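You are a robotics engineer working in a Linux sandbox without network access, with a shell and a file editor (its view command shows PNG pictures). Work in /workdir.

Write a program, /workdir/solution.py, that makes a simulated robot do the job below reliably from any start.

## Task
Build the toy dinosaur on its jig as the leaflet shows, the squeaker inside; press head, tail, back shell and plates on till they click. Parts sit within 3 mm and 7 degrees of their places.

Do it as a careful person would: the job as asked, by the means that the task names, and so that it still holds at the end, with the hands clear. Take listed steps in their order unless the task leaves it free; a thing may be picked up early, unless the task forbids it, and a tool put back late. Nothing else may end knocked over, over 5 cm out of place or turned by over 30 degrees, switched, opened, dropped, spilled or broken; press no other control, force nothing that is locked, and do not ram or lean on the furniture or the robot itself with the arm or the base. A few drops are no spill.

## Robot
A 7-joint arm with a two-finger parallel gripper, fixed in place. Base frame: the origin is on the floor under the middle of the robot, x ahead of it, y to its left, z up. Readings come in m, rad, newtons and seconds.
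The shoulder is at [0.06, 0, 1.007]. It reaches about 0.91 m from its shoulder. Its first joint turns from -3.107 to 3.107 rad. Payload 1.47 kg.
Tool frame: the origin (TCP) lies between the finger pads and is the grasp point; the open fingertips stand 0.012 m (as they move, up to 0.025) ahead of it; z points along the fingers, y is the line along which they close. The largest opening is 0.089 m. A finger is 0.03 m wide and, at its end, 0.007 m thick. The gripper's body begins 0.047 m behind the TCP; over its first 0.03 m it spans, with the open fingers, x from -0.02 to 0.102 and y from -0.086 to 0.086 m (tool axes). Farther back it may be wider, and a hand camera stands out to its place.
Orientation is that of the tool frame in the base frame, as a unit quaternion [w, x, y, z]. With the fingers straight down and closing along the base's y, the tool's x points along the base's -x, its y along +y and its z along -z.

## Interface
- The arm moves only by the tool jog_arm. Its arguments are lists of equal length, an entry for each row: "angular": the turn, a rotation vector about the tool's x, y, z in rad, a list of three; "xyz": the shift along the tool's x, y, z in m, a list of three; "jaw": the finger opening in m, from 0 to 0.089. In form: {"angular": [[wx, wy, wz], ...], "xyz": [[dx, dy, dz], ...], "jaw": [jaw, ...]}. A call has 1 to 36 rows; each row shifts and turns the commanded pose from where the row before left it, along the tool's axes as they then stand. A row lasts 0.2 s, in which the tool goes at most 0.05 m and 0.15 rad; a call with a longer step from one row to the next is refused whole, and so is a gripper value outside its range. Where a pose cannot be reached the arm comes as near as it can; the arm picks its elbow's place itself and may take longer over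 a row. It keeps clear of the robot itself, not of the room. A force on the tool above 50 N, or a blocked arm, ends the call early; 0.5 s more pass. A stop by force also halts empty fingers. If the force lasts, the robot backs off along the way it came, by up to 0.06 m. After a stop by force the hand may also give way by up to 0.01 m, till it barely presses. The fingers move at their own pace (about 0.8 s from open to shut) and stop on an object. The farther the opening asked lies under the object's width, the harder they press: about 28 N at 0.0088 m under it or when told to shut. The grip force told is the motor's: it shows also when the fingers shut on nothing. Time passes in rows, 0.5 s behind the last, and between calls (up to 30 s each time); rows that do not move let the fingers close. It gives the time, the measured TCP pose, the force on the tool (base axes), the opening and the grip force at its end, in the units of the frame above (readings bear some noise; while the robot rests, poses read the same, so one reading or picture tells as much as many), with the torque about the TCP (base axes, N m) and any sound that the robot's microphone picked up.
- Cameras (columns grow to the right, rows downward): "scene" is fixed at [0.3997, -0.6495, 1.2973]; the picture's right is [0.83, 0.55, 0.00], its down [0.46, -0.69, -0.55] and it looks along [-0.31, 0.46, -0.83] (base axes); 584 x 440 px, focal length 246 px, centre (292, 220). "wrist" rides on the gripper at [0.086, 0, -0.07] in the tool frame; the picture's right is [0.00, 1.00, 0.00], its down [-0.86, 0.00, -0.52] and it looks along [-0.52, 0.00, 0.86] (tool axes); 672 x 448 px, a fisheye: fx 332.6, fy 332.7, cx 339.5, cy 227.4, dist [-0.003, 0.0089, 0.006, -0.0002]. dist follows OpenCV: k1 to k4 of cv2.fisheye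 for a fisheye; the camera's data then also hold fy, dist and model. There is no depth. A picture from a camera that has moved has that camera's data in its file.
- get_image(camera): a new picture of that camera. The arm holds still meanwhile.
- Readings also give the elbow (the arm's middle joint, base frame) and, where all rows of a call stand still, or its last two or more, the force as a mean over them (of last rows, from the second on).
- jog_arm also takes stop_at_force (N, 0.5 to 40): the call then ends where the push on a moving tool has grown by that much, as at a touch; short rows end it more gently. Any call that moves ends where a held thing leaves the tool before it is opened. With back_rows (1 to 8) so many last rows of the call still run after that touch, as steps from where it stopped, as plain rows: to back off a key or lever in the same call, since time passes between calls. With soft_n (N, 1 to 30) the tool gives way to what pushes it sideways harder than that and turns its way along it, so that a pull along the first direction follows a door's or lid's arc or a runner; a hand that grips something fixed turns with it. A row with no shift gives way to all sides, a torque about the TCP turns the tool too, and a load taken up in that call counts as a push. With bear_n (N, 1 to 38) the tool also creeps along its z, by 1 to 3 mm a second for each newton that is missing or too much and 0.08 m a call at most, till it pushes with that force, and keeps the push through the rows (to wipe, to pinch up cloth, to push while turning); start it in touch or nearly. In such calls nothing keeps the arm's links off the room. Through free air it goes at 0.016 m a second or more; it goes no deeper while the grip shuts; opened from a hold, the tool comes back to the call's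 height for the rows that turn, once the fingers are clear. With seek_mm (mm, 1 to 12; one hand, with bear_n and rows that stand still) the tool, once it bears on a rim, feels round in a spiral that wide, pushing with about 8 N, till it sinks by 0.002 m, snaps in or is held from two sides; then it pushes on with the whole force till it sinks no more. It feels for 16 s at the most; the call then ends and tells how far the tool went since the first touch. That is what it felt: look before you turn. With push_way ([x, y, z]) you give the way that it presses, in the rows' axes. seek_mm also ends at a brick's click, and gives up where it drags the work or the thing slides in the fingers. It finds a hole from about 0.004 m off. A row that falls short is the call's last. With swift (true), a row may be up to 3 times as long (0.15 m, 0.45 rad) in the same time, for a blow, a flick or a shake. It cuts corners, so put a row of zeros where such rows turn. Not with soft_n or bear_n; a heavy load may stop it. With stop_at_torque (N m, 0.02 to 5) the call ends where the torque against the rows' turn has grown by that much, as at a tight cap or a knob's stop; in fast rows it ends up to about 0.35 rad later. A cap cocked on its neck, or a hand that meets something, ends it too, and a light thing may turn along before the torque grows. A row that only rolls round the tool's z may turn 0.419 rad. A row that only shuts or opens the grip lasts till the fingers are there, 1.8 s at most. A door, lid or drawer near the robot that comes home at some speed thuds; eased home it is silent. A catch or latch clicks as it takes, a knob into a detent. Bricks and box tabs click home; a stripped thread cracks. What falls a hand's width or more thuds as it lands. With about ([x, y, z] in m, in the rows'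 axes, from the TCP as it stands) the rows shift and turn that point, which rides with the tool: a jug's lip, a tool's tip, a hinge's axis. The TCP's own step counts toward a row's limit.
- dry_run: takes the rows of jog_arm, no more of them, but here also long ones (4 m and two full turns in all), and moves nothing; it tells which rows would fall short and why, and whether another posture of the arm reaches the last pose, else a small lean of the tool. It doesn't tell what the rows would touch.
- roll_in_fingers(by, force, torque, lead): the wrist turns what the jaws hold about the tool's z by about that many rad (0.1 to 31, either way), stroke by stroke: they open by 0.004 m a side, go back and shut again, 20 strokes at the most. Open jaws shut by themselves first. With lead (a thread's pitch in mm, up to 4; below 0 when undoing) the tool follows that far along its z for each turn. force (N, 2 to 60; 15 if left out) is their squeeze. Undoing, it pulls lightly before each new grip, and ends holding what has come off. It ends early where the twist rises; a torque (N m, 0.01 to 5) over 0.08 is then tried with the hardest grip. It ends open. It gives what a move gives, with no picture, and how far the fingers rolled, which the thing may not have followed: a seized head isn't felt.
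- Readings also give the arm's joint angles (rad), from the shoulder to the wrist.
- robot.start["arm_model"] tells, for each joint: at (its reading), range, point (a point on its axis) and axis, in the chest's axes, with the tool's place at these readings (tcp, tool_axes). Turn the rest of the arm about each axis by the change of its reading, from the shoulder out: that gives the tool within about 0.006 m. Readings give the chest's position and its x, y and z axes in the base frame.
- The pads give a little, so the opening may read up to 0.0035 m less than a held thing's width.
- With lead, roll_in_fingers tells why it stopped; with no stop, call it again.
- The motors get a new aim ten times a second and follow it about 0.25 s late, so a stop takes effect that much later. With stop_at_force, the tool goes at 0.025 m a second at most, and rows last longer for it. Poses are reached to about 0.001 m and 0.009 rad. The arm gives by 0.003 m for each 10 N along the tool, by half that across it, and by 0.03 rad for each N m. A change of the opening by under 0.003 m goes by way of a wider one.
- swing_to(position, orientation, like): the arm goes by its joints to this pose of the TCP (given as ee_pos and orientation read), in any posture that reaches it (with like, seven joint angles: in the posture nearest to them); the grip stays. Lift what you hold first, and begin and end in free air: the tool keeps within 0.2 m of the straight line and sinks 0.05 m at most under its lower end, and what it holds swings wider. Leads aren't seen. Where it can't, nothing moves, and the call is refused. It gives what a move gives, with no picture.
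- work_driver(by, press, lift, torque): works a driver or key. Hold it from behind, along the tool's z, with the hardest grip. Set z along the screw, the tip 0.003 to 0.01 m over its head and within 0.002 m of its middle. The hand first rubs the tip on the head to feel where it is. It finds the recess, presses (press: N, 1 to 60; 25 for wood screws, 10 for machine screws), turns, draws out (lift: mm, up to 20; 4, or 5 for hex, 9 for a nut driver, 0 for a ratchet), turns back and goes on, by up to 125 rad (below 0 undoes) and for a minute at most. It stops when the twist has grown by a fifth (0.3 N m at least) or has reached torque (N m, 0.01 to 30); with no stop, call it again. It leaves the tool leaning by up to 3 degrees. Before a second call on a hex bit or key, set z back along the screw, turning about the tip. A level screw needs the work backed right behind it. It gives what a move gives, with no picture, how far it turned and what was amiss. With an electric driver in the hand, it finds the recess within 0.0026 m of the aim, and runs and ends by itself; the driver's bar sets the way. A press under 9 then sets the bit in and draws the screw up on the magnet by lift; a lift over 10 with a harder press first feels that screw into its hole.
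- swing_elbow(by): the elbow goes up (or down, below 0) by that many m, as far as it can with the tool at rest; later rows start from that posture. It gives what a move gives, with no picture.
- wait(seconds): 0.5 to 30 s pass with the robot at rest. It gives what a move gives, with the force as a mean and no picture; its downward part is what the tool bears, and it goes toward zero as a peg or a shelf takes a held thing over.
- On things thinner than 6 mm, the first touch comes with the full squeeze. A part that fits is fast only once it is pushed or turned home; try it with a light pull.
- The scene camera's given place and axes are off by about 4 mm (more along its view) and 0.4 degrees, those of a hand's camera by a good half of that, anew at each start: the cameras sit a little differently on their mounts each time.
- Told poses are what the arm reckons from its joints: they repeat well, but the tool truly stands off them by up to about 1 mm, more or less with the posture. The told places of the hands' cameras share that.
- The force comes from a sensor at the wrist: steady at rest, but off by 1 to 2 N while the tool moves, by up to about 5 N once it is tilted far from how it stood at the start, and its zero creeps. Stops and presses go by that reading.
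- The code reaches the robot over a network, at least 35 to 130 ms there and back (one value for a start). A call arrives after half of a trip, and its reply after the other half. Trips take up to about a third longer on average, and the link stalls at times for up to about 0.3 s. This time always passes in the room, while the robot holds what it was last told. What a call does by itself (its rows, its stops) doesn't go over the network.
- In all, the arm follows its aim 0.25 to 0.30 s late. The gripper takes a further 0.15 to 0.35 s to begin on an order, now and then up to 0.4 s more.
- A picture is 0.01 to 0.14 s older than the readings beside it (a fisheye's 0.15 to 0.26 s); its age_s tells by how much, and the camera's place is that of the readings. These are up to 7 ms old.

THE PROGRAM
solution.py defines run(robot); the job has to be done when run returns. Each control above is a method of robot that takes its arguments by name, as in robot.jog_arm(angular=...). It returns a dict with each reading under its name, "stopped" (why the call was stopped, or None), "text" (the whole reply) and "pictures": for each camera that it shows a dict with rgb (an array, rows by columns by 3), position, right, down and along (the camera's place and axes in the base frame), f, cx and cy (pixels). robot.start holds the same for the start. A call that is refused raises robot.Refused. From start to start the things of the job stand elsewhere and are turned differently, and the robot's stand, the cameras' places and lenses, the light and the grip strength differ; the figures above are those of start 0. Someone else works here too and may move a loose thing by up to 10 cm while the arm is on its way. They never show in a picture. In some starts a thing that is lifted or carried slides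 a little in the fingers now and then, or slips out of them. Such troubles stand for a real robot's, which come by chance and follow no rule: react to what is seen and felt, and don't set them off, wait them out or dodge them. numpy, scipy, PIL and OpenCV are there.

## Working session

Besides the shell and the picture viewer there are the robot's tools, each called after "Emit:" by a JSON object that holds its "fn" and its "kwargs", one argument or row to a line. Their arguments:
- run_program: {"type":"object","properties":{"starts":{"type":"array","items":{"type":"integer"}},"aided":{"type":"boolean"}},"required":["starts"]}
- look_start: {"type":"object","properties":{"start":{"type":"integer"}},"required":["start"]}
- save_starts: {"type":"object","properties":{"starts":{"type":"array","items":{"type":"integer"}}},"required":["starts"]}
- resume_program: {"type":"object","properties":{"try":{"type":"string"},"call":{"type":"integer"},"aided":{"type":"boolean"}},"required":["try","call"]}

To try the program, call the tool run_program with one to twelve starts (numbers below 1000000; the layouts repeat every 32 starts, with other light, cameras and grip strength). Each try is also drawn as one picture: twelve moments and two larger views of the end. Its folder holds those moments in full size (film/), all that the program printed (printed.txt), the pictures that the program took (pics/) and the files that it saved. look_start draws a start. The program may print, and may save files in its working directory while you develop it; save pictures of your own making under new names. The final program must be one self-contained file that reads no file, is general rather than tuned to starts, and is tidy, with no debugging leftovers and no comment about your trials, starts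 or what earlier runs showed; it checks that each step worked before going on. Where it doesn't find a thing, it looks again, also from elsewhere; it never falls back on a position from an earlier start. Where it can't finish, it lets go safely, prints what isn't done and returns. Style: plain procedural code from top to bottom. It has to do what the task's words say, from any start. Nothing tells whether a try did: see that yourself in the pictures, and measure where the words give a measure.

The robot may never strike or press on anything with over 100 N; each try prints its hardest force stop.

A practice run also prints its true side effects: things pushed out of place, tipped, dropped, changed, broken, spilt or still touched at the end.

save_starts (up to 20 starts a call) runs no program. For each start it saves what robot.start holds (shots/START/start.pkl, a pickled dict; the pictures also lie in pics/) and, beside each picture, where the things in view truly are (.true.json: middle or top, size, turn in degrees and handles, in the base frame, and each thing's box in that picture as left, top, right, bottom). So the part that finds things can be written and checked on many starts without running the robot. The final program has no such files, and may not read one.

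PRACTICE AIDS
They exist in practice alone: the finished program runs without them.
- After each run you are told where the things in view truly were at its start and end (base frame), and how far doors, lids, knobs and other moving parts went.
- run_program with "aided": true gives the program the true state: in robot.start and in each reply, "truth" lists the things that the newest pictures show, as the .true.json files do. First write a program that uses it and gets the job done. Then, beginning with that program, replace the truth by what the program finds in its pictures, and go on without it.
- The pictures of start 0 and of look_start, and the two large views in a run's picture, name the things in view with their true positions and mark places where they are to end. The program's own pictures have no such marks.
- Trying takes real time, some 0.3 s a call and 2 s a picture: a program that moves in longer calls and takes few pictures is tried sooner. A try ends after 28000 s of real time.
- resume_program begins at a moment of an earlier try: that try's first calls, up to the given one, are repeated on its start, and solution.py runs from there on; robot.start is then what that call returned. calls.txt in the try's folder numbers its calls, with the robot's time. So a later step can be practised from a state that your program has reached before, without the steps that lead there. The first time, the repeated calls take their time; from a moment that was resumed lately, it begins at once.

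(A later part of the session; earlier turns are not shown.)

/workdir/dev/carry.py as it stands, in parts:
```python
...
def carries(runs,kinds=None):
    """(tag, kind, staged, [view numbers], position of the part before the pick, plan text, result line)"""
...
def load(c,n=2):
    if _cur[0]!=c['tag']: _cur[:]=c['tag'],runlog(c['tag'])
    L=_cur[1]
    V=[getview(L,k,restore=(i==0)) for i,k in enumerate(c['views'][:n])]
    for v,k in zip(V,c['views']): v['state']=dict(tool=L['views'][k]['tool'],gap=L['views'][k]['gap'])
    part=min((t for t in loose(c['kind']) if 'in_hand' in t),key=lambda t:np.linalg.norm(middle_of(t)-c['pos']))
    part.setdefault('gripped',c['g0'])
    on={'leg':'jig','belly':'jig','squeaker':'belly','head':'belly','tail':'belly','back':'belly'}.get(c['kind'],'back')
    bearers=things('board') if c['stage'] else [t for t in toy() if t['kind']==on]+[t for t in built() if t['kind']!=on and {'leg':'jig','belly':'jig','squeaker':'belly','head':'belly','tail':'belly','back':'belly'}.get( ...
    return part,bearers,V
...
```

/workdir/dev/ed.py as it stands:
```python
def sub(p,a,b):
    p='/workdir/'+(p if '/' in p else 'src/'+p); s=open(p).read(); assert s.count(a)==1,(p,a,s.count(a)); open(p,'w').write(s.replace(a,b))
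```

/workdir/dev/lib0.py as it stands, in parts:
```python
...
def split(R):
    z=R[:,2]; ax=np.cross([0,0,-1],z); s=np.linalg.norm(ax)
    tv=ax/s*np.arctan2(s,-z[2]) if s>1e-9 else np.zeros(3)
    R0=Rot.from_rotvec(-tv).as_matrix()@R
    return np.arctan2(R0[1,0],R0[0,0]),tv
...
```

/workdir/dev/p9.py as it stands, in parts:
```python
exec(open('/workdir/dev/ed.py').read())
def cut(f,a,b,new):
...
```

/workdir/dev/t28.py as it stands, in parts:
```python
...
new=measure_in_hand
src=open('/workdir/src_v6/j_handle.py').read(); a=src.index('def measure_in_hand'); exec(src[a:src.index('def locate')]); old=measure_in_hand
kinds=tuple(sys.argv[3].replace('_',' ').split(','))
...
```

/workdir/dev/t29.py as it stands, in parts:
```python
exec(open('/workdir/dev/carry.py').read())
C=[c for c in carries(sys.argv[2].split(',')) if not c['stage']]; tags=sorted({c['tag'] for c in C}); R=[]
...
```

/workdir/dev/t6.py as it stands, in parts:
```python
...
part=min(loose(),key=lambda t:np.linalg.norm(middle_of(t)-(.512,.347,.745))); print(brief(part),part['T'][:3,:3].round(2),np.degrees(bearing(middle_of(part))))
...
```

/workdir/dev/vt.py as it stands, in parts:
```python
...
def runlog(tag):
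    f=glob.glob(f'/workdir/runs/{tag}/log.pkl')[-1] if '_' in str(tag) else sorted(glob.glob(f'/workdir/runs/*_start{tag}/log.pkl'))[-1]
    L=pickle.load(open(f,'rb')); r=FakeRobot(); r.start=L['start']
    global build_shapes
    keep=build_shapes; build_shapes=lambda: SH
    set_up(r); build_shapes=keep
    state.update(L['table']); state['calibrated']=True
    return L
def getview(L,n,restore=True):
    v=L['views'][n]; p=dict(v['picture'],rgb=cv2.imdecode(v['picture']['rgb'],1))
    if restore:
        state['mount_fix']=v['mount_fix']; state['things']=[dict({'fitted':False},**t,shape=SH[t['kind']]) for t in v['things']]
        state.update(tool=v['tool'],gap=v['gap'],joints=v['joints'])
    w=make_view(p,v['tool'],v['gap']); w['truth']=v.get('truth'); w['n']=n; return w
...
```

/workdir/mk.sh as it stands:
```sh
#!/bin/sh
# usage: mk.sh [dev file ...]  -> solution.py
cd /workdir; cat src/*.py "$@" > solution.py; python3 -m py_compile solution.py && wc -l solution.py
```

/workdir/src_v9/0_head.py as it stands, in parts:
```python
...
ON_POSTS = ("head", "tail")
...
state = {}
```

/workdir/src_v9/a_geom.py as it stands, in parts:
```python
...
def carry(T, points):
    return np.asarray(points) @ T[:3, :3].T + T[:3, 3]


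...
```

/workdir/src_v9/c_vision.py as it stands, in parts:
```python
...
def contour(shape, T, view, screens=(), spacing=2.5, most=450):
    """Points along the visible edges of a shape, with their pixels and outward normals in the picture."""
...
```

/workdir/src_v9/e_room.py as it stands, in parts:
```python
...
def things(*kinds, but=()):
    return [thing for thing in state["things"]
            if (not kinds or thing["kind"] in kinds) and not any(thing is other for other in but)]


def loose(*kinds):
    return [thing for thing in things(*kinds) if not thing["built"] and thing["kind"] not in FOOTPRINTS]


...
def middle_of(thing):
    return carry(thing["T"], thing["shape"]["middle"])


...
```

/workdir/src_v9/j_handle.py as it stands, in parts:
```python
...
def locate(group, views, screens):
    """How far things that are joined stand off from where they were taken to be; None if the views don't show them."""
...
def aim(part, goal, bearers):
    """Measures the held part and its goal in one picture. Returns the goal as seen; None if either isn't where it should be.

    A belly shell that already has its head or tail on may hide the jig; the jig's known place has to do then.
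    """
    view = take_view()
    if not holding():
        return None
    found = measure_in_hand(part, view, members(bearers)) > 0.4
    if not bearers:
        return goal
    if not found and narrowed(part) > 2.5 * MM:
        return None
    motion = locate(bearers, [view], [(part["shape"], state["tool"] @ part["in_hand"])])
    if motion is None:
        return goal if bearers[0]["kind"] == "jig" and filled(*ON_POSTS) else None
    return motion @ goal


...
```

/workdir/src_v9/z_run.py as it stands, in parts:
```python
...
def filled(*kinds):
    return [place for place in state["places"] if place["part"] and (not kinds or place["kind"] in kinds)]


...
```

```bash
cd /workdir && cat dev/carry.py | cut -c1-260; cat > dev/t37.py <<'EOF'
exec(open('/workdir/dev/carry.py').read())
C=[c for c in carries(['042','043','044']) if not c['stage'] and c['kind'] in ('head','tail','belly','back','squeaker')]; tags=sorted({c['tag'] for c in C})
for c in C:
    if tags.index(c['tag'])%2!=int(sys.argv[1]): continue
    try: part,b,V=load(c)
    except ValueError: continue
    v=V[0]; state.update(v['state']); scr=[(part['shape'],state['tool']@part['in_hand'])]
    l=[contour(b[0]['shape'],b[0]['T'],v,s)['length'] for s in (scr,[])]
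    if l[0]/l[1]<0.55:
        m=locate(b,[v],scr); j=locate(things('jig'),[v],scr); p=middle_of(b[0])
        print(c['tag'],c['kind'],f'{l[0]:.0f} {l[0]/l[1]:.2f}',None if m is None else ((carry(m,p)-p)*1000).round(1),None if j is None else ((carry(j,p)-p)*1000).round(1),flush=True)
EOF
export OMP_NUM_THREADS=1; (timeout 500 python dev/t37.py 0 > /tmp/a1.txt &  timeout 500 python dev/t37.py 1 > /tmp/a2.txt; wait); cat /tmp/a1.txt /tmp/a2.txt | sort -k4 -n | head -70
```

```text
exec(open('/workdir/dev/t8.py').read().split("if __name__")[0])
import re
def carries(runs,kinds=None):
    """(tag, kind, staged, [view numbers], position of the part before the pick, plan text, result line)"""
    for k in runs:
      for f in sorted(glob.glob(f'/workdir/runs/{k}*/trace.txt')):
        tag=f.split('/')[-2]; cur=None; pos={}
        for l in open(f):
            m=re.search(r'inspect .*-> (\w+(?: plate)?) \[(.*?)\]',l)
            if m: pos[m.group(1)]=np.array(m.group(2).split(),float)/1000
            m=re.search(r'plan_step (\w+(?: plate)?) (STAGE)?(.*)',l)
            if m: cur=dict(tag=tag,kind=m.group(1),stage=bool(m.group(2)),views=[],pos=pos.get(m.group(1)),plan=m.group(3))
            m=re.search(r'pick_up True gap ([\d.]+)',l)
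            if m and cur: cur['g0']=float(m.group(1))/1000
            if ' aim ' in l and cur: cur['views'].append(int(l.split()[2][1:])-1)
            if 'set_in' in l and cur:
                cur['res']=' '.join(l.split()[4:7])+f" n{l.count('3N:')}"
                if cur['views'] and (not kinds or cur['kind'] in kinds): yield cur
                cur=None
_cur=[None,None]
def load(c,n=2):
    if _cur[0]!=c['tag']: _cur[:]=c['tag'],runlog(c['tag'])
    L=_cur[1]
    V=[getview(L,k,restore=(i==0)) for i,k in enumerate(c['views'][:n])]
    for v,k in zip(V,c['views']): v['state']=dict(tool=L['views'][k]['tool'],gap=L['views'][k]['gap'])
    part=min((t for t in loose(c['kind']) if 'in_hand' in t),key=lambda t:np.linalg.norm(middle_of(t)-c['pos']))
    part.setdefault('gripped',c['g0'])
    on={'leg':'jig','belly':'jig','squeaker':'belly','head':'belly','tail':'belly','back':'belly'}.get(c['kind'],'back')
    bearers=things('board') if c['stage'] else [t for t in toy() if t['kind']==on]+[t for t in built() if t['kind']!=on and {'leg':'jig','belly':'jig','squeaker':'belly','head':'belly','tail':'belly','back':'belly'}.get(t['kind'],'back')==on]
    return part,bearers,V
def true_of(v,kind,near):
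    tr=[x for x in (v['truth'] or []) if KIND[x['name']]==kind]
    x=min(tr,key=lambda x:np.linalg.norm(near-x['centre']),default=None)
    return None if x is None or np.linalg.norm(near-x['centre'])>0.03 else x
042_start459 back 22 0.01 [ 0.  -0.6  0. ] [ 0.5 -0.1  0. ]
043_start466 back 111 0.07 [ 0.2 -0.3 -0.1] [ 0.3 -0.2  0. ]
044_start479 back 136 0.08 [-0.5 -0.1 -0. ] [-0.6 -0.1 -0. ]
044_start478 back 158 0.09 [-0.5  0.6 -0.3] [-0.4  0.5  0.1]
043_start464 back 166 0.10 [ 0.1  0.1 -0.1] [ 0.3  0.  -0. ]
044_start473 back 158 0.10 [-0.3  0.5  0.2] [-0.1  0.1  0. ]
044_start474 back 167 0.10 [ 0.1  0.7 -0.3] [0.1 0.2 0. ]
042_start456 back 173 0.11 [0.1 0.  0.1] [-0.   0.3 -0.2]
043_start462 back 179 0.11 [ 0.  -0.4 -0.2] [ 0.2 -0.6 -0. ]
043_start469 back 173 0.11 [ 0.2 -0.1 -0.1] [ 0.3 -0.   0. ]
042_start452 back 192 0.12 [-0.1  0.3  0.3] [0.5 0.3 0. ]
042_start453 back 191 0.12 [ 0.4  0.5 -0. ] [ 0.6 -0.1 -0.2]
042_start457 back 195 0.12 [ 0.  -0.1  0.2] [0.2 0.2 0. ]
043_start465 back 199 0.12 [-0.2 -0.1 -0.3] [-0.  -0.3 -0.1]
044_start477 back 194 0.12 [-0.   0.2  0.2] [ 0.4  0.1 -0.1]
044_start480 back 187 0.12 [-0.1 -0.3 -0.3] [ 0.2 -0.4 -0.1]
042_start448 back 208 0.13 [ 0.8 -0.3 -0. ] [ 0.3 -0.7 -0. ]
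043_start460 back 204 0.13 [-0.1 -0.1  0. ] [-0.1 -0.2  0. ]
043_start461 back 210 0.13 [ 0.1  0.3 -0. ] [-0.1  0.3  0. ]
043_start463 back 214 0.13 [0.1 0.4 0. ] [-0.   0.7 -0.2]
043_start467 back 204 0.13 [-0.3 -0.1 -0.2] [-0.1 -0.1  0. ]
043_start468 back 210 0.13 [ 0.3 -0.1 -0.1] [ 0.1  0.  -0. ]
044_start472 back 214 0.13 [-0.1  0.1  0. ] [0.  0.1 0.1]
042_start451 back 233 0.14 [ 0.1 -0.   0.1] [-0.4  0.1  0. ]
042_start454 back 217 0.14 [ 0.1  0.2 -0.1] [ 0.3  0.3 -0. ]
042_start458 back 222 0.14 [ 0.5 -0.5  0. ] [0.2 0.3 0.1]
043_start471 back 230 0.14 [-0.2 -0.1  0.1] [ 0.  -0.1  0. ]
044_start471 back 241 0.15 [-0.4 -0.1  0.1] [-0.1 -0.1 -0. ]
044_start475 back 235 0.15 [-0.  -0.4 -0.2] [-0.  -0.2 -0. ]
044_start476 back 230 0.15 [ 0.5 -0.6 -0.4] [ 0.2 -0.3 -0.2]
042_start455 back 264 0.16 [ 0.1 -0.2  0. ] [-0.1 -0.1  0.2]
044_start476 head 229 0.19 [ 0.9 -0.1 -0.1] [ 0.3  0.1 -0.1]
044_start481 head 244 0.20 [ 0.1 -0.   0.3] [-0.4  0.7 -0.3]
042_start453 head 260 0.21 [-0.2  0.4  0.1] [-0.2  0.1 -0.2]
042_start454 head 262 0.21 [ 0.5  0.2 -0. ] [ 0.4  0.2 -0.2]
044_start473 head 262 0.21 [-0.4  0.2  0.1] [-0.5  0.2 -0.2]
044_start481 back 522 0.29 [-0.5  0.6 -0.1] [-0.1  0.7  0. ]
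043_start470 back 569 0.33 [0.1 0.1 0.1] [-0.1  0.  -0.1]
042_start449 back 586 0.35 [-0.8 -0.1  0.1] [-0.4 -0.2  0. ]
043_start464 belly 901 0.38 [ 0.4  0.1 -0.2] [ 0.4  0.  -0.2]
043_start462 belly 908 0.39 [ 0.2 -0.8 -0.2] [ 0.2 -0.7 -0.2]
042_start456 belly 962 0.40 [ 0.1  0.2 -0.1] [ 0.1  0.2 -0.1]
042_start459 belly 960 0.40 [0.2 0.4 0.1] [0.2 0.5 0. ]
043_start466 belly 956 0.40 [-0.9  0.5 -0.3] [-0.9  0.5 -0.3]
044_start472 belly 945 0.40 [ 0.2  0.4 -0.1] [ 0.2  0.5 -0.1]
044_start481 belly 962 0.40 [-0.5  0.2 -0.2] [-0.4  0.2 -0.1]
042_start448 belly 976 0.41 [-0.6  0.3 -0.2] [-0.6  0.3 -0.2]
042_start453 belly 930 0.41 [-0.3 -0.2 -0.1] [-0.3 -0.2 -0.1]
043_start467 belly 969 0.41 [-0.1  0.4 -0.1] [-0.1  0.4 -0.1]
044_start473 belly 975 0.41 [-0.4  0.1 -0. ] [-0.3  0.1  0. ]
043_start461 belly 969 0.42 [ 0.2  0.5 -0.2] [ 0.2  0.5 -0.2]
043_start465 belly 979 0.42 [-0.3  0.4 -0.2] [-0.3  0.4 -0.2]
043_start469 belly 979 0.42 [ 0.5  0.4 -0.1] [ 0.5  0.3 -0.1]
043_start471 belly 978 0.42 [-0.2  0.5 -0.1] [-0.2  0.5 -0.1]
044_start474 belly 975 0.42 [ 0.3  0.1 -0.1] [ 0.3  0.1 -0.1]
044_start477 belly 993 0.42 [ 0.3  0.2 -0.2] [ 0.3  0.2 -0.2]
042_start451 belly 1002 0.43 [ 0.3 -0.6 -0.3] [ 0.3 -0.5 -0.2]
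042_start457 belly 993 0.43 [-0.4 -0.1 -0. ] [-0.4 -0.1 -0.1]
043_start466 tail 533 0.43 [0.2 0.6 0.1] [ 0.5  0.4 -0.1]
043_start468 belly 1007 0.43 [ 0.1 -0.4 -0.3] [ 0.1 -0.4 -0.2]
044_start471 belly 998 0.43 [ 0.   0.2 -0.1] [ 0.   0.1 -0. ]
044_start480 belly 971 0.43 [-0.2  0.4 -0.2] [-0.2  0.3 -0.2]
044_start482 belly 1023 0.43 [ 0.2  0.5 -0.1] [ 0.2  0.6 -0.2]
042_start449 belly 1027 0.44 [-0.5  0.1 -0.1] [-0.4  0.  -0.1]
042_start450 belly 1040 0.44 [-0.1  0.4 -0.1] [-0.1  0.4 -0.1]
044_start479 belly 1002 0.44 [ 0.5 -0.3 -0.1] [ 0.4 -0.3 -0.1]
042_start453 tail 541 0.45 [-0.3 -0.  -0.1] [-0.7 -1.2 -0.4]
042_start454 belly 1052 0.45 [ 0.2 -0.1 -0. ] [ 0.2 -0.1 -0. ]
043_start463 belly 1054 0.45 [-0.2  0.1  0. ] [-0.2  0.1  0. ]
042_start457 tail 565 0.46 [-0.5  0.1  0.2] [-0.9  0.  -0. ]
```

```bash
cd /workdir && python - <<'EOF'
exec(open('dev/ed.py').read())
sub('j_handle.py','''    A belly shell that already has its head or tail on may hide the jig; the jig's known place has to do then.
''','''    A head or a tail in the hand, alone or on its belly shell, may hide the goal; the goal's known place has to do then.
''')
sub('j_handle.py','''    motion = locate(bearers, [view], [(part["shape"], state["tool"] @ part["in_hand"])])
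    if motion is None:
        return goal if bearers[0]["kind"] == "jig" and filled(*ON_POSTS) else None
    return motion @ goal
''','''    screens = [(part["shape"], state["tool"] @ part["in_hand"])]
    motion = locate(bearers, [view], screens)
    if motion is not None:
        return motion @ goal
    covered = part["kind"] in ON_POSTS and contour(bearers[0]["shape"], bearers[0]["T"], view, screens)["length"] < 200
    return goal if covered or bearers[0]["kind"] == "jig" and filled(*ON_POSTS) else None
''')
EOF
cat > dev/t38.py <<'EOF'
exec(open('/workdir/dev/t8.py').read().split("if __name__")[0])
for tag in ('042_start448','043_start468','044_start475','044_start480'):
    L=runlog(tag); v=getview(L,56); part=[t for t in loose('head') if 'in_hand' in t][0]; b=things('belly')[0]
    scr=[(part['shape'],state['tool']@part['in_hand'])]; j=locate(things('jig'),[v],scr); p=middle_of(b)
    print(tag,contour(b['shape'],b['T'],v,scr)['length'],None if j is None else ((carry(j,p)-p)*1000).round(1))
EOF
python dev/t38.py; cat src/h_parts.py src/g_survey.py
```

```text
042_start448 136.45845417672507 [-0.5 -0.1 -0.2]
043_start468 0.0 [ 0.7 -0.3 -0.4]
044_start475 0.0 [-0.7 -0.4 -0.2]
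044_start480 0.0 [-0.6 -0.3 -0.3]


# ---------------------------------------------------------------- finding the loose parts

def draw(mask, outlines, value):
    for outline in outlines:
        cv2.fillConvexPoly(mask, cv2.convexHull(np.round(16 * outline).astype(np.int32)), value, cv2.LINE_8, 4)
    return mask


def without(view, group, colour):
    """The view with those pixels left out in which these things hide the table or show this colour."""
    outlines = []
    for thing in group:
        if thing["kind"] == "leaflet":
            outlines.append(skin_of(thing))
        elif thing["shape"]["colour"] == colour or colour == "black" and thing["kind"] == "leg" and thing["built"]:
            outlines += [carry(thing["T"], slab) for slab in thing["shape"]["slabs"]]
        elif colour == "black" and thing["kind"] == "jig":
            outlines += [carry(thing["T"], turned([(16, 14), (16, 20)], x, y)[0] * MM) for x, y in LEG_SPOTS]
        elif colour == "red" and thing["kind"] in ("jig", "belly"):
            outlines.append(carry(thing["T"], oval(7, 7, MARKS[thing["kind"]][0][2], MARKS[thing["kind"]][0][0]) * MM))
    covered = draw(np.zeros(view["open"].shape, np.uint8), [pixels(view, outline) for outline in outlines], 1)
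    return dict(view, open=view["open"] * (1 - cv2.dilate(covered, np.ones((5, 5)))))


def patch_round(views, colour, spot, reach, cell):
    """One colour of each view, laid onto a level square round a spot."""
    grid = map_points(cell, 2 * int(reach / cell), spot[:2], spot[2])
    layers, shown = seen_from_above(views, [view["maps"][colour] for view in views], grid)
    return {"corner": grid[0, 0], "cell": cell, "layers": layers, "counted": 0.2 + 0.8 * shown,
            "eyes": [camera_of(view)[:3, 3] for view in views]}


def overlap(shape, T, patch, search):
    """How well a shape's silhouettes match a patch (0 to 1) after the best level shift, and the shifted pose."""
    corner, cell = patch["corner"], patch["cell"]
    steps, rim, both, either = int(search / cell), int(0.005 / cell), 0, 1e-6
    slabs = [carry(T, slab) for slab in shape["slabs"]]
    for eye, layer, counted in zip(patch["eyes"], patch["layers"], patch["counted"]):
        outlines = [((eye + (slab - eye) * (corner[2] - eye[2]) / (slab[:, 2:] - eye[2]) - corner) / cell)[:, 1::-1] for slab in slabs]
        low, high = np.vstack(outlines).min(0).astype(int) - rim, np.vstack(outlines).max(0).astype(int) + rim + 2
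        if low.min() < steps or high.max() + steps > len(layer):
            continue
        inside = draw(np.zeros((high - low)[::-1], np.float32), [outline - low for outline in outlines], 1)
        inside = (inside + cv2.erode(inside, cv2.getStructuringElement(cv2.MORPH_CROSS, (3, 3)))) / 2
        around = cv2.dilate(inside, np.ones((2 * rim + 1,) * 2)) - inside
        window = np.s_[low[1] - steps:high[1] + steps, low[0] - steps:high[0] + steps]
        both = both + cv2.matchTemplate(layer[window], inside, cv2.TM_CCORR)
        either = either + cv2.matchTemplate(counted[window], inside, cv2.TM_CCORR) + cv2.matchTemplate(layer[window], around, cv2.TM_CCORR)
    scores = np.zeros((2 * steps + 1,) * 2) + both / either
    best = np.unravel_index(scores.argmax(), scores.shape)
    return scores[best], shifted(T, np.append(np.subtract(best, steps) * cell, 0))


def resting(shape, R, spot, floor):
    """The pose of a part that is turned by R, has its middle over a spot and touches a floor."""
    return pose(np.append((spot - R @ shape["middle"])[:2], floor - np.min(shape["skin"] @ R[2])), R)


def ways_to_lie(kind, odd):
    """The rotations in which a part commonly rests or, with odd, those in which it rests after a fall."""
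    if kind in ROUND:
        ways = [(46, 0, 360, 30)] if odd else [(0, 0, 1, 1), (17, 0, 360, 45), (90, 0, 180, 15)]
    elif kind in PLATES:
        ways = ([(0, 111, 360, 15), (45, 0, 360, 20), (125, 0, 360, 20)] if odd else
                [(0, 0, 180, 15), (90, 0, 360, 15), (0, PLATE_EDGE, 360, 15)])
    else:
        yaws = 360 if kind in ("head", "tail") else 180
        ways = [(180, 0, yaws, 10), (90, 0, 360, 10), (-90, 0, yaws, 10)] if odd else [(0, 0, yaws, 10)]
        ways += [(152, 0, 360, 10)] if odd and kind == "back" else []
    return [[turn(UP * np.radians(yaw)) @ turn(np.radians([roll, pitch, 0])) for yaw in range(0, yaws, step)]
            for roll, pitch, yaws, step in ways]


def floors_near(spot):
    """The heights on which a part near this spot may stand: flat tops, the slots of the board's rail, and the toy."""
    near = spot + np.array([(x, y, 0) for x in (-0.015, 0, 0.015) for y in (-0.015, 0, 0.015)])
    flats, tops = floor_under(near), height_map(built())[map_cells(near)]
    slots = [thing["T"][2, 3] + 8 * MM for thing in things("board") if flats.max() > thing["T"][2, 3] + 17 * MM]
    return np.unique(np.round(np.concatenate([flats, slots, np.round(tops[tops > 0] / 0.008) * 0.008]), 3))


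def polish(shape, T, patch):
    """Turns and lifts a guessed part step by step for as long as its silhouettes match better."""
    best = overlap(shape, T, patch, 0)
    for size in (0.35, 0.15):
        for _ in range(5):
            pivot = pose(carry(best[1], shape["middle"]))
            steps = [sign * size * x for x in np.diag([0, 0, 0.02, 1, 1, 1])[2:] for sign in (1, -1)]
            better = max((overlap(shape, nudge(pivot, x) @ best[1], patch, 0.008) for x in steps), key=lambda match: match[0])
            if better[0] < best[0] + 0.005:
                break
            best = better
    return best


def guesses(kinds, views, spot, closely, odd):
    """The part that best explains the colour at a spot, for each kind and way of lying, the likeliest first."""
    def guess(kind, score, T, odd):
        return new_thing(kind, T, score + SIZE_BONUS.get(kind, 0) * ramp(score, 0.2, 0.5) - 0.05 * odd)

    found, leaders, floors = [], [], floors_near(spot)
    for kind in kinds:
        shape = state["shapes"][kind]
        cell, search = max(0.0008 if closely else 0.0012, shape["radius"] / 40), 0.7 * shape["radius"]
        patch = patch_round(views, shape["colour"], spot, 2 * shape["radius"] + search + 0.03, cell)
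        for rotations in ways_to_lie(kind, odd):
            matches = [max((overlap(shape, resting(shape, R, spot, floor), patch, search) for R in rotations),
                           key=lambda match: match[0]) for floor in floors]
            found += [guess(kind, *match, odd) for match in matches]
            leaders.append((max(found[-len(floors):], key=quality_of), patch))
    best = max(found, key=quality_of)
    if closely and best["quality"] > 0.3 and (best["quality"] < 0.68 + SIZE_BONUS.get(best["kind"], 0) or len(floors) > 1):
        for thing, patch in sorted(leaders, key=lambda leader: -leader[0]["quality"])[:4]:
            found.append(guess(thing["kind"], *polish(thing["shape"], thing["T"], patch), True))
    return sorted(found, key=quality_of, reverse=True)


def rests(part):
    """Whether a part neither floats or leans on nothing nor sinks into the toy or a flat top (but for the rail's slots)."""
    skin = skin_of(part)
    floors = floor_under(skin)
    slotted = np.where(floors > state["table_height"] + 17 * MM, state["table_height"] + 8 * MM, floors)
    others = surroundings(middle_of(part), loose(part["kind"]))[:, :3]
    for thing in built() if part["kind"] not in ("belly", "back") and np.linalg.norm(middle_of(part) - middle_of(toy()[0])) < 0.2 else ():
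        points = carry(inverse(part["T"]), skin_of(thing))
        for faces in (ConvexHull(slab).equations for slab in part["shape"]["slabs"]):
            if np.sum(np.max(points @ faces[:, :3].T + faces[:, 3], 1) < -3 * MM) > 8:
                return False
    stands = np.min(skin[:, 2] - floors) < 3.5 * MM and not (part["kind"] in WAISTS and 0.15 < lean(part["T"]) < 0.7)
    propped = np.any(cKDTree(skin).query(others, distance_upper_bound=4 * MM)[0] < 1)
    return np.mean(skin[:, 2] < slotted - 2.5 * MM) < 0.06 and (stands or propped)


def settled(shape, T):
    """The pose of a plate that lies quite flat on its face or its edge, if this pose is close to such a one."""
    middle, edge = carry(T, shape["middle"]), np.radians(PLATE_EDGE)
    for up in ((0, 1, 0), (0, -1, 0), (np.sin(edge), 0, np.cos(edge)), (-np.sin(edge), 0, np.cos(edge))):
        flat = resting(shape, turn(shortest_turn(T[:3, :3] @ up, UP)) @ T[:3, :3], middle, floor_under(middle[None])[0])
        if T[2, :3] @ up > 0.99 and np.abs(carry(flat, shape["points"]) - carry(T, shape["points"])).max() < 1.8 * MM:
            return flat
    return T


def fit_part(guess, views, screens):
    """Fits a guessed part to the edges, as resting flat unless a leaning pose fits clearly better."""
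    def attempt(T, doubt, widths=(5, 3, 2, 1.5, 1, 1)):
        motion, quality = fit([(shape, T)], views, doubt, widths=widths, screens=screens)
        return quality, motion @ T

    kind, shape, sway = guess["kind"], guess["shape"], 0.005 / guess["shape"]["radius"]
    anyhow = np.array([0.003, 0.003, 0.004, sway, sway, sway])
    flat, free = attempt(guess["T"], [0.003, 0.003, 0.0002, 1e-4, 1e-4, sway]), attempt(guess["T"], anyhow)
    for _ in range(2 if max(flat[0], free[0]) < 0.6 else 0):
        free = max(free, attempt(free[1], 2 * anyhow, (12, 9, 7, 5, 4, 3, 2, 1.5, 1, 1)), key=lambda match: match[0])
    quality, T = free if free[0] > flat[0] + 0.05 or 0.1 < lean(guess["T"]) < 1.5 else flat
    T = settled(shape, T) if kind in PLATES else T
    patch = patch_round(views, shape["colour"], carry(T, shape["middle"]), 2 * shape["radius"] + 0.02, max(0.0006, shape["radius"] / 60))
    return new_thing(kind, T, (quality + overlap(shape, T, patch, 0)[0]) * (0.5 if rests(dict(guess, T=T)) else 0.3))


def in_sight(point, view):
    """Whether a view shows a point, with neither the hand, the leaflet nor the toy in the way."""
    return (sample(view["open"], pixels(view, point[None]))[0] > 0.99
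            and not screened(point, camera_of(view)[:3, 3], things("leaflet") + toy()))


def recognise(kinds, views, spot, closely):
    """The part at a spot. Seen closely, it is fitted to its edges and told from its look-alikes."""
    screens, found, fitted = members(things("board", "tray") + toy()), [], []
    for odd in (False, True):
        new = guesses(kinds, views, spot, closely, odd)
        found = sorted(found + new, key=quality_of, reverse=True)
        if closely and found[0]["quality"] > 0.35:
            fitted += [fit_part(guess, views, screens) for guess in new[:6] if guess["quality"] > found[0]["quality"] - 0.15 - 0.1 * odd]
        if max(map(quality_of, fitted or found)) > 0.7:
            break
    likeness = {thing["kind"]: thing["quality"] for thing in found[::-1]}
    if not fitted:
        return dict(found[0], likeness=likeness)
    best = max(fitted, key=quality_of)
    best["sure"] = (best["quality"] > 0.6 and sum(in_sight(middle_of(best), view) for view in views) > 1
                    and all(other["quality"] < best["quality"] - 0.04 for other in fitted if other["kind"] != best["kind"]))
    if best["kind"] in ROUND or best["kind"] in MARKS and lean(best["T"]) < 1:
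        T, vote = right_way_round(best["kind"], best["T"], views)
        best = dict(best if T is best["T"] else fit_part(dict(best, T=T), views, screens), sure=best["sure"] and vote > 0.4)
    return dict(best, likeness=likeness, fitted=True)


def wanted(kinds):
    """How many places for these kinds of part are still empty."""
    return sum(place["part"] is None and place["kind"] in kinds for place in state["places"])


def colour_heat(views, colour, grid):
    """How strongly the views agree on a colour at each point of two stacked grids; the upper one needs them all."""
    layers, shown = seen_from_above(views, [view["maps"][colour] for view in views], grid)
    low, high = np.split(layers.sum(0) / np.maximum(shown.sum(0), min(len(views), 2)), 2)
    return cv2.GaussianBlur(np.vstack([low, (2 * high - 1).clip(0)]), (0, 0), 4 if colour == "cream" else 1)


def find_parts(views, middle, reach, closely, sought=None):
    """Brings what is known of the loose parts round a point up to date with these views. Returns the parts seen.

    On the jig and on the toy, only the sought kind of part is looked for.
    """
    grid = np.vstack([map_points(0.003, 2 * int(reach / 0.003), middle[:2])] * 2)
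    spots, seen = grid.reshape(-1, 3), []
    low, high = np.split(spots, 2)
    low[:, 2], high[:, 2] = floor_under(low) + 0.012, cv2.dilate(height_map(built()), np.ones((3, 3)))[map_cells(high)] + 0.01
    region = on_table(grid, 0.01) & (np.linalg.norm(grid[..., :2] - middle[:2], axis=2) < reach) & (grid[..., 2] > state["table_height"])
    at_toy = over_jig(grid) | (np.arange(len(grid)) >= len(grid) // 2)[:, None]
    for colour, kinds in sorted(PARTS_BY_COLOUR.items()):
        old, needed, new = loose(*kinds), [kind for kind in kinds if wanted([kind])], []
        left = [without(view, things(but=old), colour) for view in views]
        heat = colour_heat(left, colour, grid) * (region & (~at_toy | (sought in needed)))
        for _ in range(16 if needed else 0):
            spot = spots[heat.argmax()]
            if heat.max() < (0.2 if colour in ("red", "black") else 0.3):
                break
            showing = [view for view in left if sample(view["open"], pixels(view, spot[None]))[0] > 0.99] or left
            nearest = sorted(showing, key=lambda view: np.linalg.norm(camera_of(view)[:3, 3] - spot))[:4]
            part = recognise([sought] if at_toy.flat[heat.argmax()] else needed, nearest, spot, closely)
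            heat[np.linalg.norm(grid - spot, axis=2) < (0.05 if colour == "cream" else 0.014)] = 0
            least = 0.3 if not closely else 0.55 if over_jig(middle_of(part)) else 0.45
            if part["quality"] > least and on_table(middle_of(part), 0):
                new.append(part)
                left = [without(view, [part], colour) for view in left]
                heat[cKDTree(skin_of(part)[:, :2]).query(grid[..., :2], distance_upper_bound=0.012)[0] < 1] = 0
        for thing in old:
            place = middle_of(thing)
            same = [part for part in new if np.linalg.norm(place - middle_of(part)) < 0.5 * thing["shape"]["radius"] + 0.005]
            searched = np.linalg.norm((place - middle)[:2]) < reach - 0.01 and (thing["kind"] == sought or not over_jig(place))
            if same or searched and (sum(in_sight(place, view) for view in views) > 1 or closely and over_jig(place)):
                state["things"] = things(but=[thing])
            for part in same:
                part.update({key: thing[key] for key in ("looks", "history", "failures")})
        if closely and sum(thing["sure"] for thing in loose(*kinds) + new) >= wanted(kinds):
            new = [part for part in new if part["sure"] or part["quality"] > 0.6]
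        state["things"] += new
        seen += new
    return seen


def inspect(point, kind, reach=0.07):
    """Looks for a kind of part at a place from close by, from more sides while the nearest one of its colour is in doubt."""
    set_jaw(WIDE_OPEN)
    views, part, colour = [], None, state["shapes"][kind]["colour"]
    for count in range(4):
        lying = part is not None and part["kind"] in ROUND and lean(part["T"]) >= 1
        ends = np.arctan2(*part["T"][1::-1, 2]) + np.pi * count if lying else None
        view = look_at(point, () if lying else views, distance=0.13 + reach, azimuth=ends)
        views += [view] if view else []
        if count and views:
            seen = [thing for thing in find_parts(views, point, reach, True, kind) if thing["shape"]["colour"] == colour]
            part = min(seen, key=lambda thing: np.linalg.norm(middle_of(thing) - point), default=None)
            if part is None and count > 1 or part and part["sure"]:
                break
            point = point if part is None else middle_of(part)
    if part:
        part["looks"] += 1
    state.update(last_seen=part, last_views=views)
    return part


# ---------------------------------------------------------------- finding the table and the big things on it

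def seen_from_above(views, images, grid):
    """Each view's image laid onto a grid of points, and where the view shows those points."""
    places = [pixels(view, grid) for view in views]
    shown = np.array([sample(view["open"], uv) > 0.99 for view, uv in zip(views, places)], np.float32)
    return np.array([sample(image, uv) for image, uv in zip(images, places)]) * shown, shown


def colour_from_above(views, colour, grid):
    layers, shown = seen_from_above(views, [view["maps"][colour] for view in views], grid)
    return layers.sum(0) / np.maximum(shown.sum(0), 1)


def find_table(views):
    """Fits a rectangle to the mat; its x points away from the robot."""
    grid = map_points(z=state["table_height"])
    mat = (colour_from_above(views, "mat", grid) > 0.5).astype(np.uint8)
    count, labels = cv2.connectedComponents(cv2.morphologyEx(mat, cv2.MORPH_OPEN, np.ones((7, 7))))
    if count < 2:
        return False
    sizes = np.bincount(labels.ravel())[1:]
    points = grid[np.isin(labels, 1 + np.flatnonzero(sizes > 0.15 * sizes.max()))]
    (x, y), size, angle = cv2.minAreaRect(points[:, :2].astype(np.float32))
    yaw = np.radians(angle) + (np.pi / 2 if size[0] > size[1] else 0)
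    yaw += np.pi if np.cos(yaw - bearing((x, y))) < 0 else 0
    state.update(table=flat_pose(x, y, state["table_height"], yaw), table_size=np.sort(size) / 2)
    walled = beyond_table(grid.reshape(-1, 3)).reshape(grid.shape[:2]) > -0.005
    state["walls"] = np.where(walled, 3.0, state["table_height"]).astype(np.float32)
    return True


def on_table(points, border=0.02):
    return np.all(np.abs(carry(inverse(state["table"]), points)[..., :2]) < state["table_size"] - border, -1)


def turned_grid(reach, cell, yaw):
    """The coordinates (mm) of a square of cells, in axes that are turned by yaw."""
    return (map_points(cell, 2 * int(reach / cell) + 1) @ turn(UP * yaw) / MM).transpose(2, 0, 1)[:2]


def correlate(layer, kernel):
    return cv2.filter2D(layer, -1, kernel.astype(np.float32), borderType=cv2.BORDER_CONSTANT)


def match_footprint(kind, views):
    """Where on the table a big thing's footprint fits best."""
    grid = map_points(CELL, 290, state["table"][:2, 3], state["table_height"] + (0 if kind == "leaflet" else 0.01))
    bare = floor_under(grid.reshape(-1, 3)).reshape(grid.shape[:2]) == state["table_height"]
    layers = {colour: colour_from_above(views, colour, grid) * (on_table(grid) & bare) for colour, _, _ in FOOTPRINTS[kind]}
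    best = (0, None)
    for yaw in np.radians(np.arange(0, 360 if kind == "leaflet" else 180, 3)):
        x, y = turned_grid(1.2 * MM * max(outer[0] for _, outer, _ in FOOTPRINTS[kind]) + 0.01, CELL, yaw)
        score = 1
        for colour, *oblongs in FOOTPRINTS[kind]:
            outer, inner = (ramp(np.minimum(a - np.abs(x), b - np.abs(y - middle)), -2.5, 2.5) * (a > 0) for a, b, middle in oblongs)
            score = score * correlate(layers[colour], outer * (1 - inner) / np.sum(outer * (1 - inner)))
        if score.max() > best[0]:
            place = grid.reshape(-1, 3)[score.argmax()]
            best = (score.max(), flat_pose(place[0], place[1], state["table_height"], yaw))
    return best


def fit_flat(kind, T, views, doubt=0.006):
    """Fits a thing that stands flat on the table. Returns its pose and the fit's quality."""
    shape = state["shapes"][kind]
    motion, quality = fit([(shape, T)], views, [doubt, doubt, 1e-4, 1e-4, 1e-4, 8 * doubt])
    return motion @ T, quality


def reversed_ends(kind, T):
    """The pose in which a part looks nearly the same but has its mark at the other end."""
    if kind in ROUND:
        return T @ pose(2 * state["shapes"][kind]["middle"], turn([np.pi, 0, 0]))
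    return T @ flat_pose(0, 0, 0, np.pi)


def mark_seen(kind, T, views):
    """Above 0 where the views show the mark at its place, below 0 where they show that place plain."""
    place, radius, image = MARKS[kind]
    disc = np.array([(x, y, 0) for x in range(-4, 5) for y in range(-4, 5) if x * x + y * y <= 17])
    spots, votes = carry(T, (place + disc * radius / 4) * MM), [0.0]
    for view in views:
        eye, uv = camera_of(view)[:3, 3], pixels(view, spots)
        facing = unit(eye - spots.mean(0)) @ T[:3, 2]
        free = (sample(view["open"], uv) > 0.99) & ~hidden(spots + 2 * MM * T[:3, 2], eye, carry(T, state["shapes"][kind]["triangles"]))
        if facing > 0.25 and free.mean() > 0.7:
            low, high = np.percentile(sample(view[image], uv)[free], (30, 92))
            votes.append(min(2 * facing, 1) * np.clip((high - low) / MARK_CONTRAST - 1, -1, 1))
    return sum(votes)


def right_way_round(kind, T, views):
    """The pose with the mark at the end where it shows, and how sure that is."""
    vote = mark_seen(kind, T, views) - mark_seen(kind, reversed_ends(kind, T), views)
    return (T if vote >= 0 else reversed_ends(kind, T)), abs(vote)


def find_big_things(views):
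    """Finds the leaflet, the tray, the parts board and the jig."""
    state["things"] = things(but=things(*FOOTPRINTS))
    for kind in FOOTPRINTS:
        score, T = match_footprint(kind, views)
        if score > 0.45:
            fits = [fit_flat(kind, T @ flat_pose(0, 0, 0, yaw), views) for yaw in ((0, np.pi) if kind == "board" else (0,))]
            T, quality = max(fits, key=lambda found: found[1])
            state["things"].append(new_thing(kind, right_way_round(kind, T, views)[0] if kind == "jig" else T, quality))


def overlook(azimuth, tilt):
    """The tool's pose and posture for a view over the table from high up, near the robot."""
    out = np.array([np.cos(azimuth), np.sin(azimuth), 0])
    place = state["shoulder"] + 0.42 * out + UP * (0.36 - SHOULDER_HEIGHT)
    T = pose(place, turn(tilt * np.cross(out, UP)) @ downward(azimuth))
    return T, min(postures(T), key=lambda posture: abs(posture["joints"][4]))["joints"]


def overview(move):
    """Pictures of the whole table, taken from above everything on it."""
    middle, views = bearing(state["table"][:3, 3]), []
    way = 1 if bearing(state["tool"][:3, 3]) < middle else -1
    for offset, tilt in ((-0.85, 0.65), (-0.3, 0.85), (0.3, 0.5), (0.85, 0.7)):
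        move(*overlook(middle + way * offset, tilt))
        views.append(take_view())
    return views


def first_look():
    """Finds the table from high up, before anything is known of what stands on it. Returns the pictures."""
    slide(shifted(state["tool"], UP * max(0.0, state["table_height"] + 0.36 - state["tool"][2, 3])))
    for azimuth in np.multiply((0.6, 0, -1), bearing(state["tool"][:3, 3])):
        swing(*overlook(azimuth, 0.75))
        views = [take_view()]
        if find_table(views):
            views += overview(swing)
            find_table(views)
            return views
    return []


def calibrate(views):
    """Corrects the camera's mount, and the jig's pose with it, from views of the jig from several sides."""
    jig = things("jig")[0]
    for widths in ((9, 6, 4, 3, 2), (2, 1.5, 1, 1)):
        motion, jig["quality"] = fit(members([jig]), views, [0.006, 0.006, 0.001, 1e-4, 1e-4, 0.03], widths=widths, with_mount=True)
        jig["T"] = motion @ jig["T"]
    state["calibrated"] = jig["quality"] > 0.55
    return state["calibrated"]
```

```bash
cd /workdir && awk 'length>140' src/*.py; ./mk.sh dev/trace.py
```

```text
2362 solution.py
```

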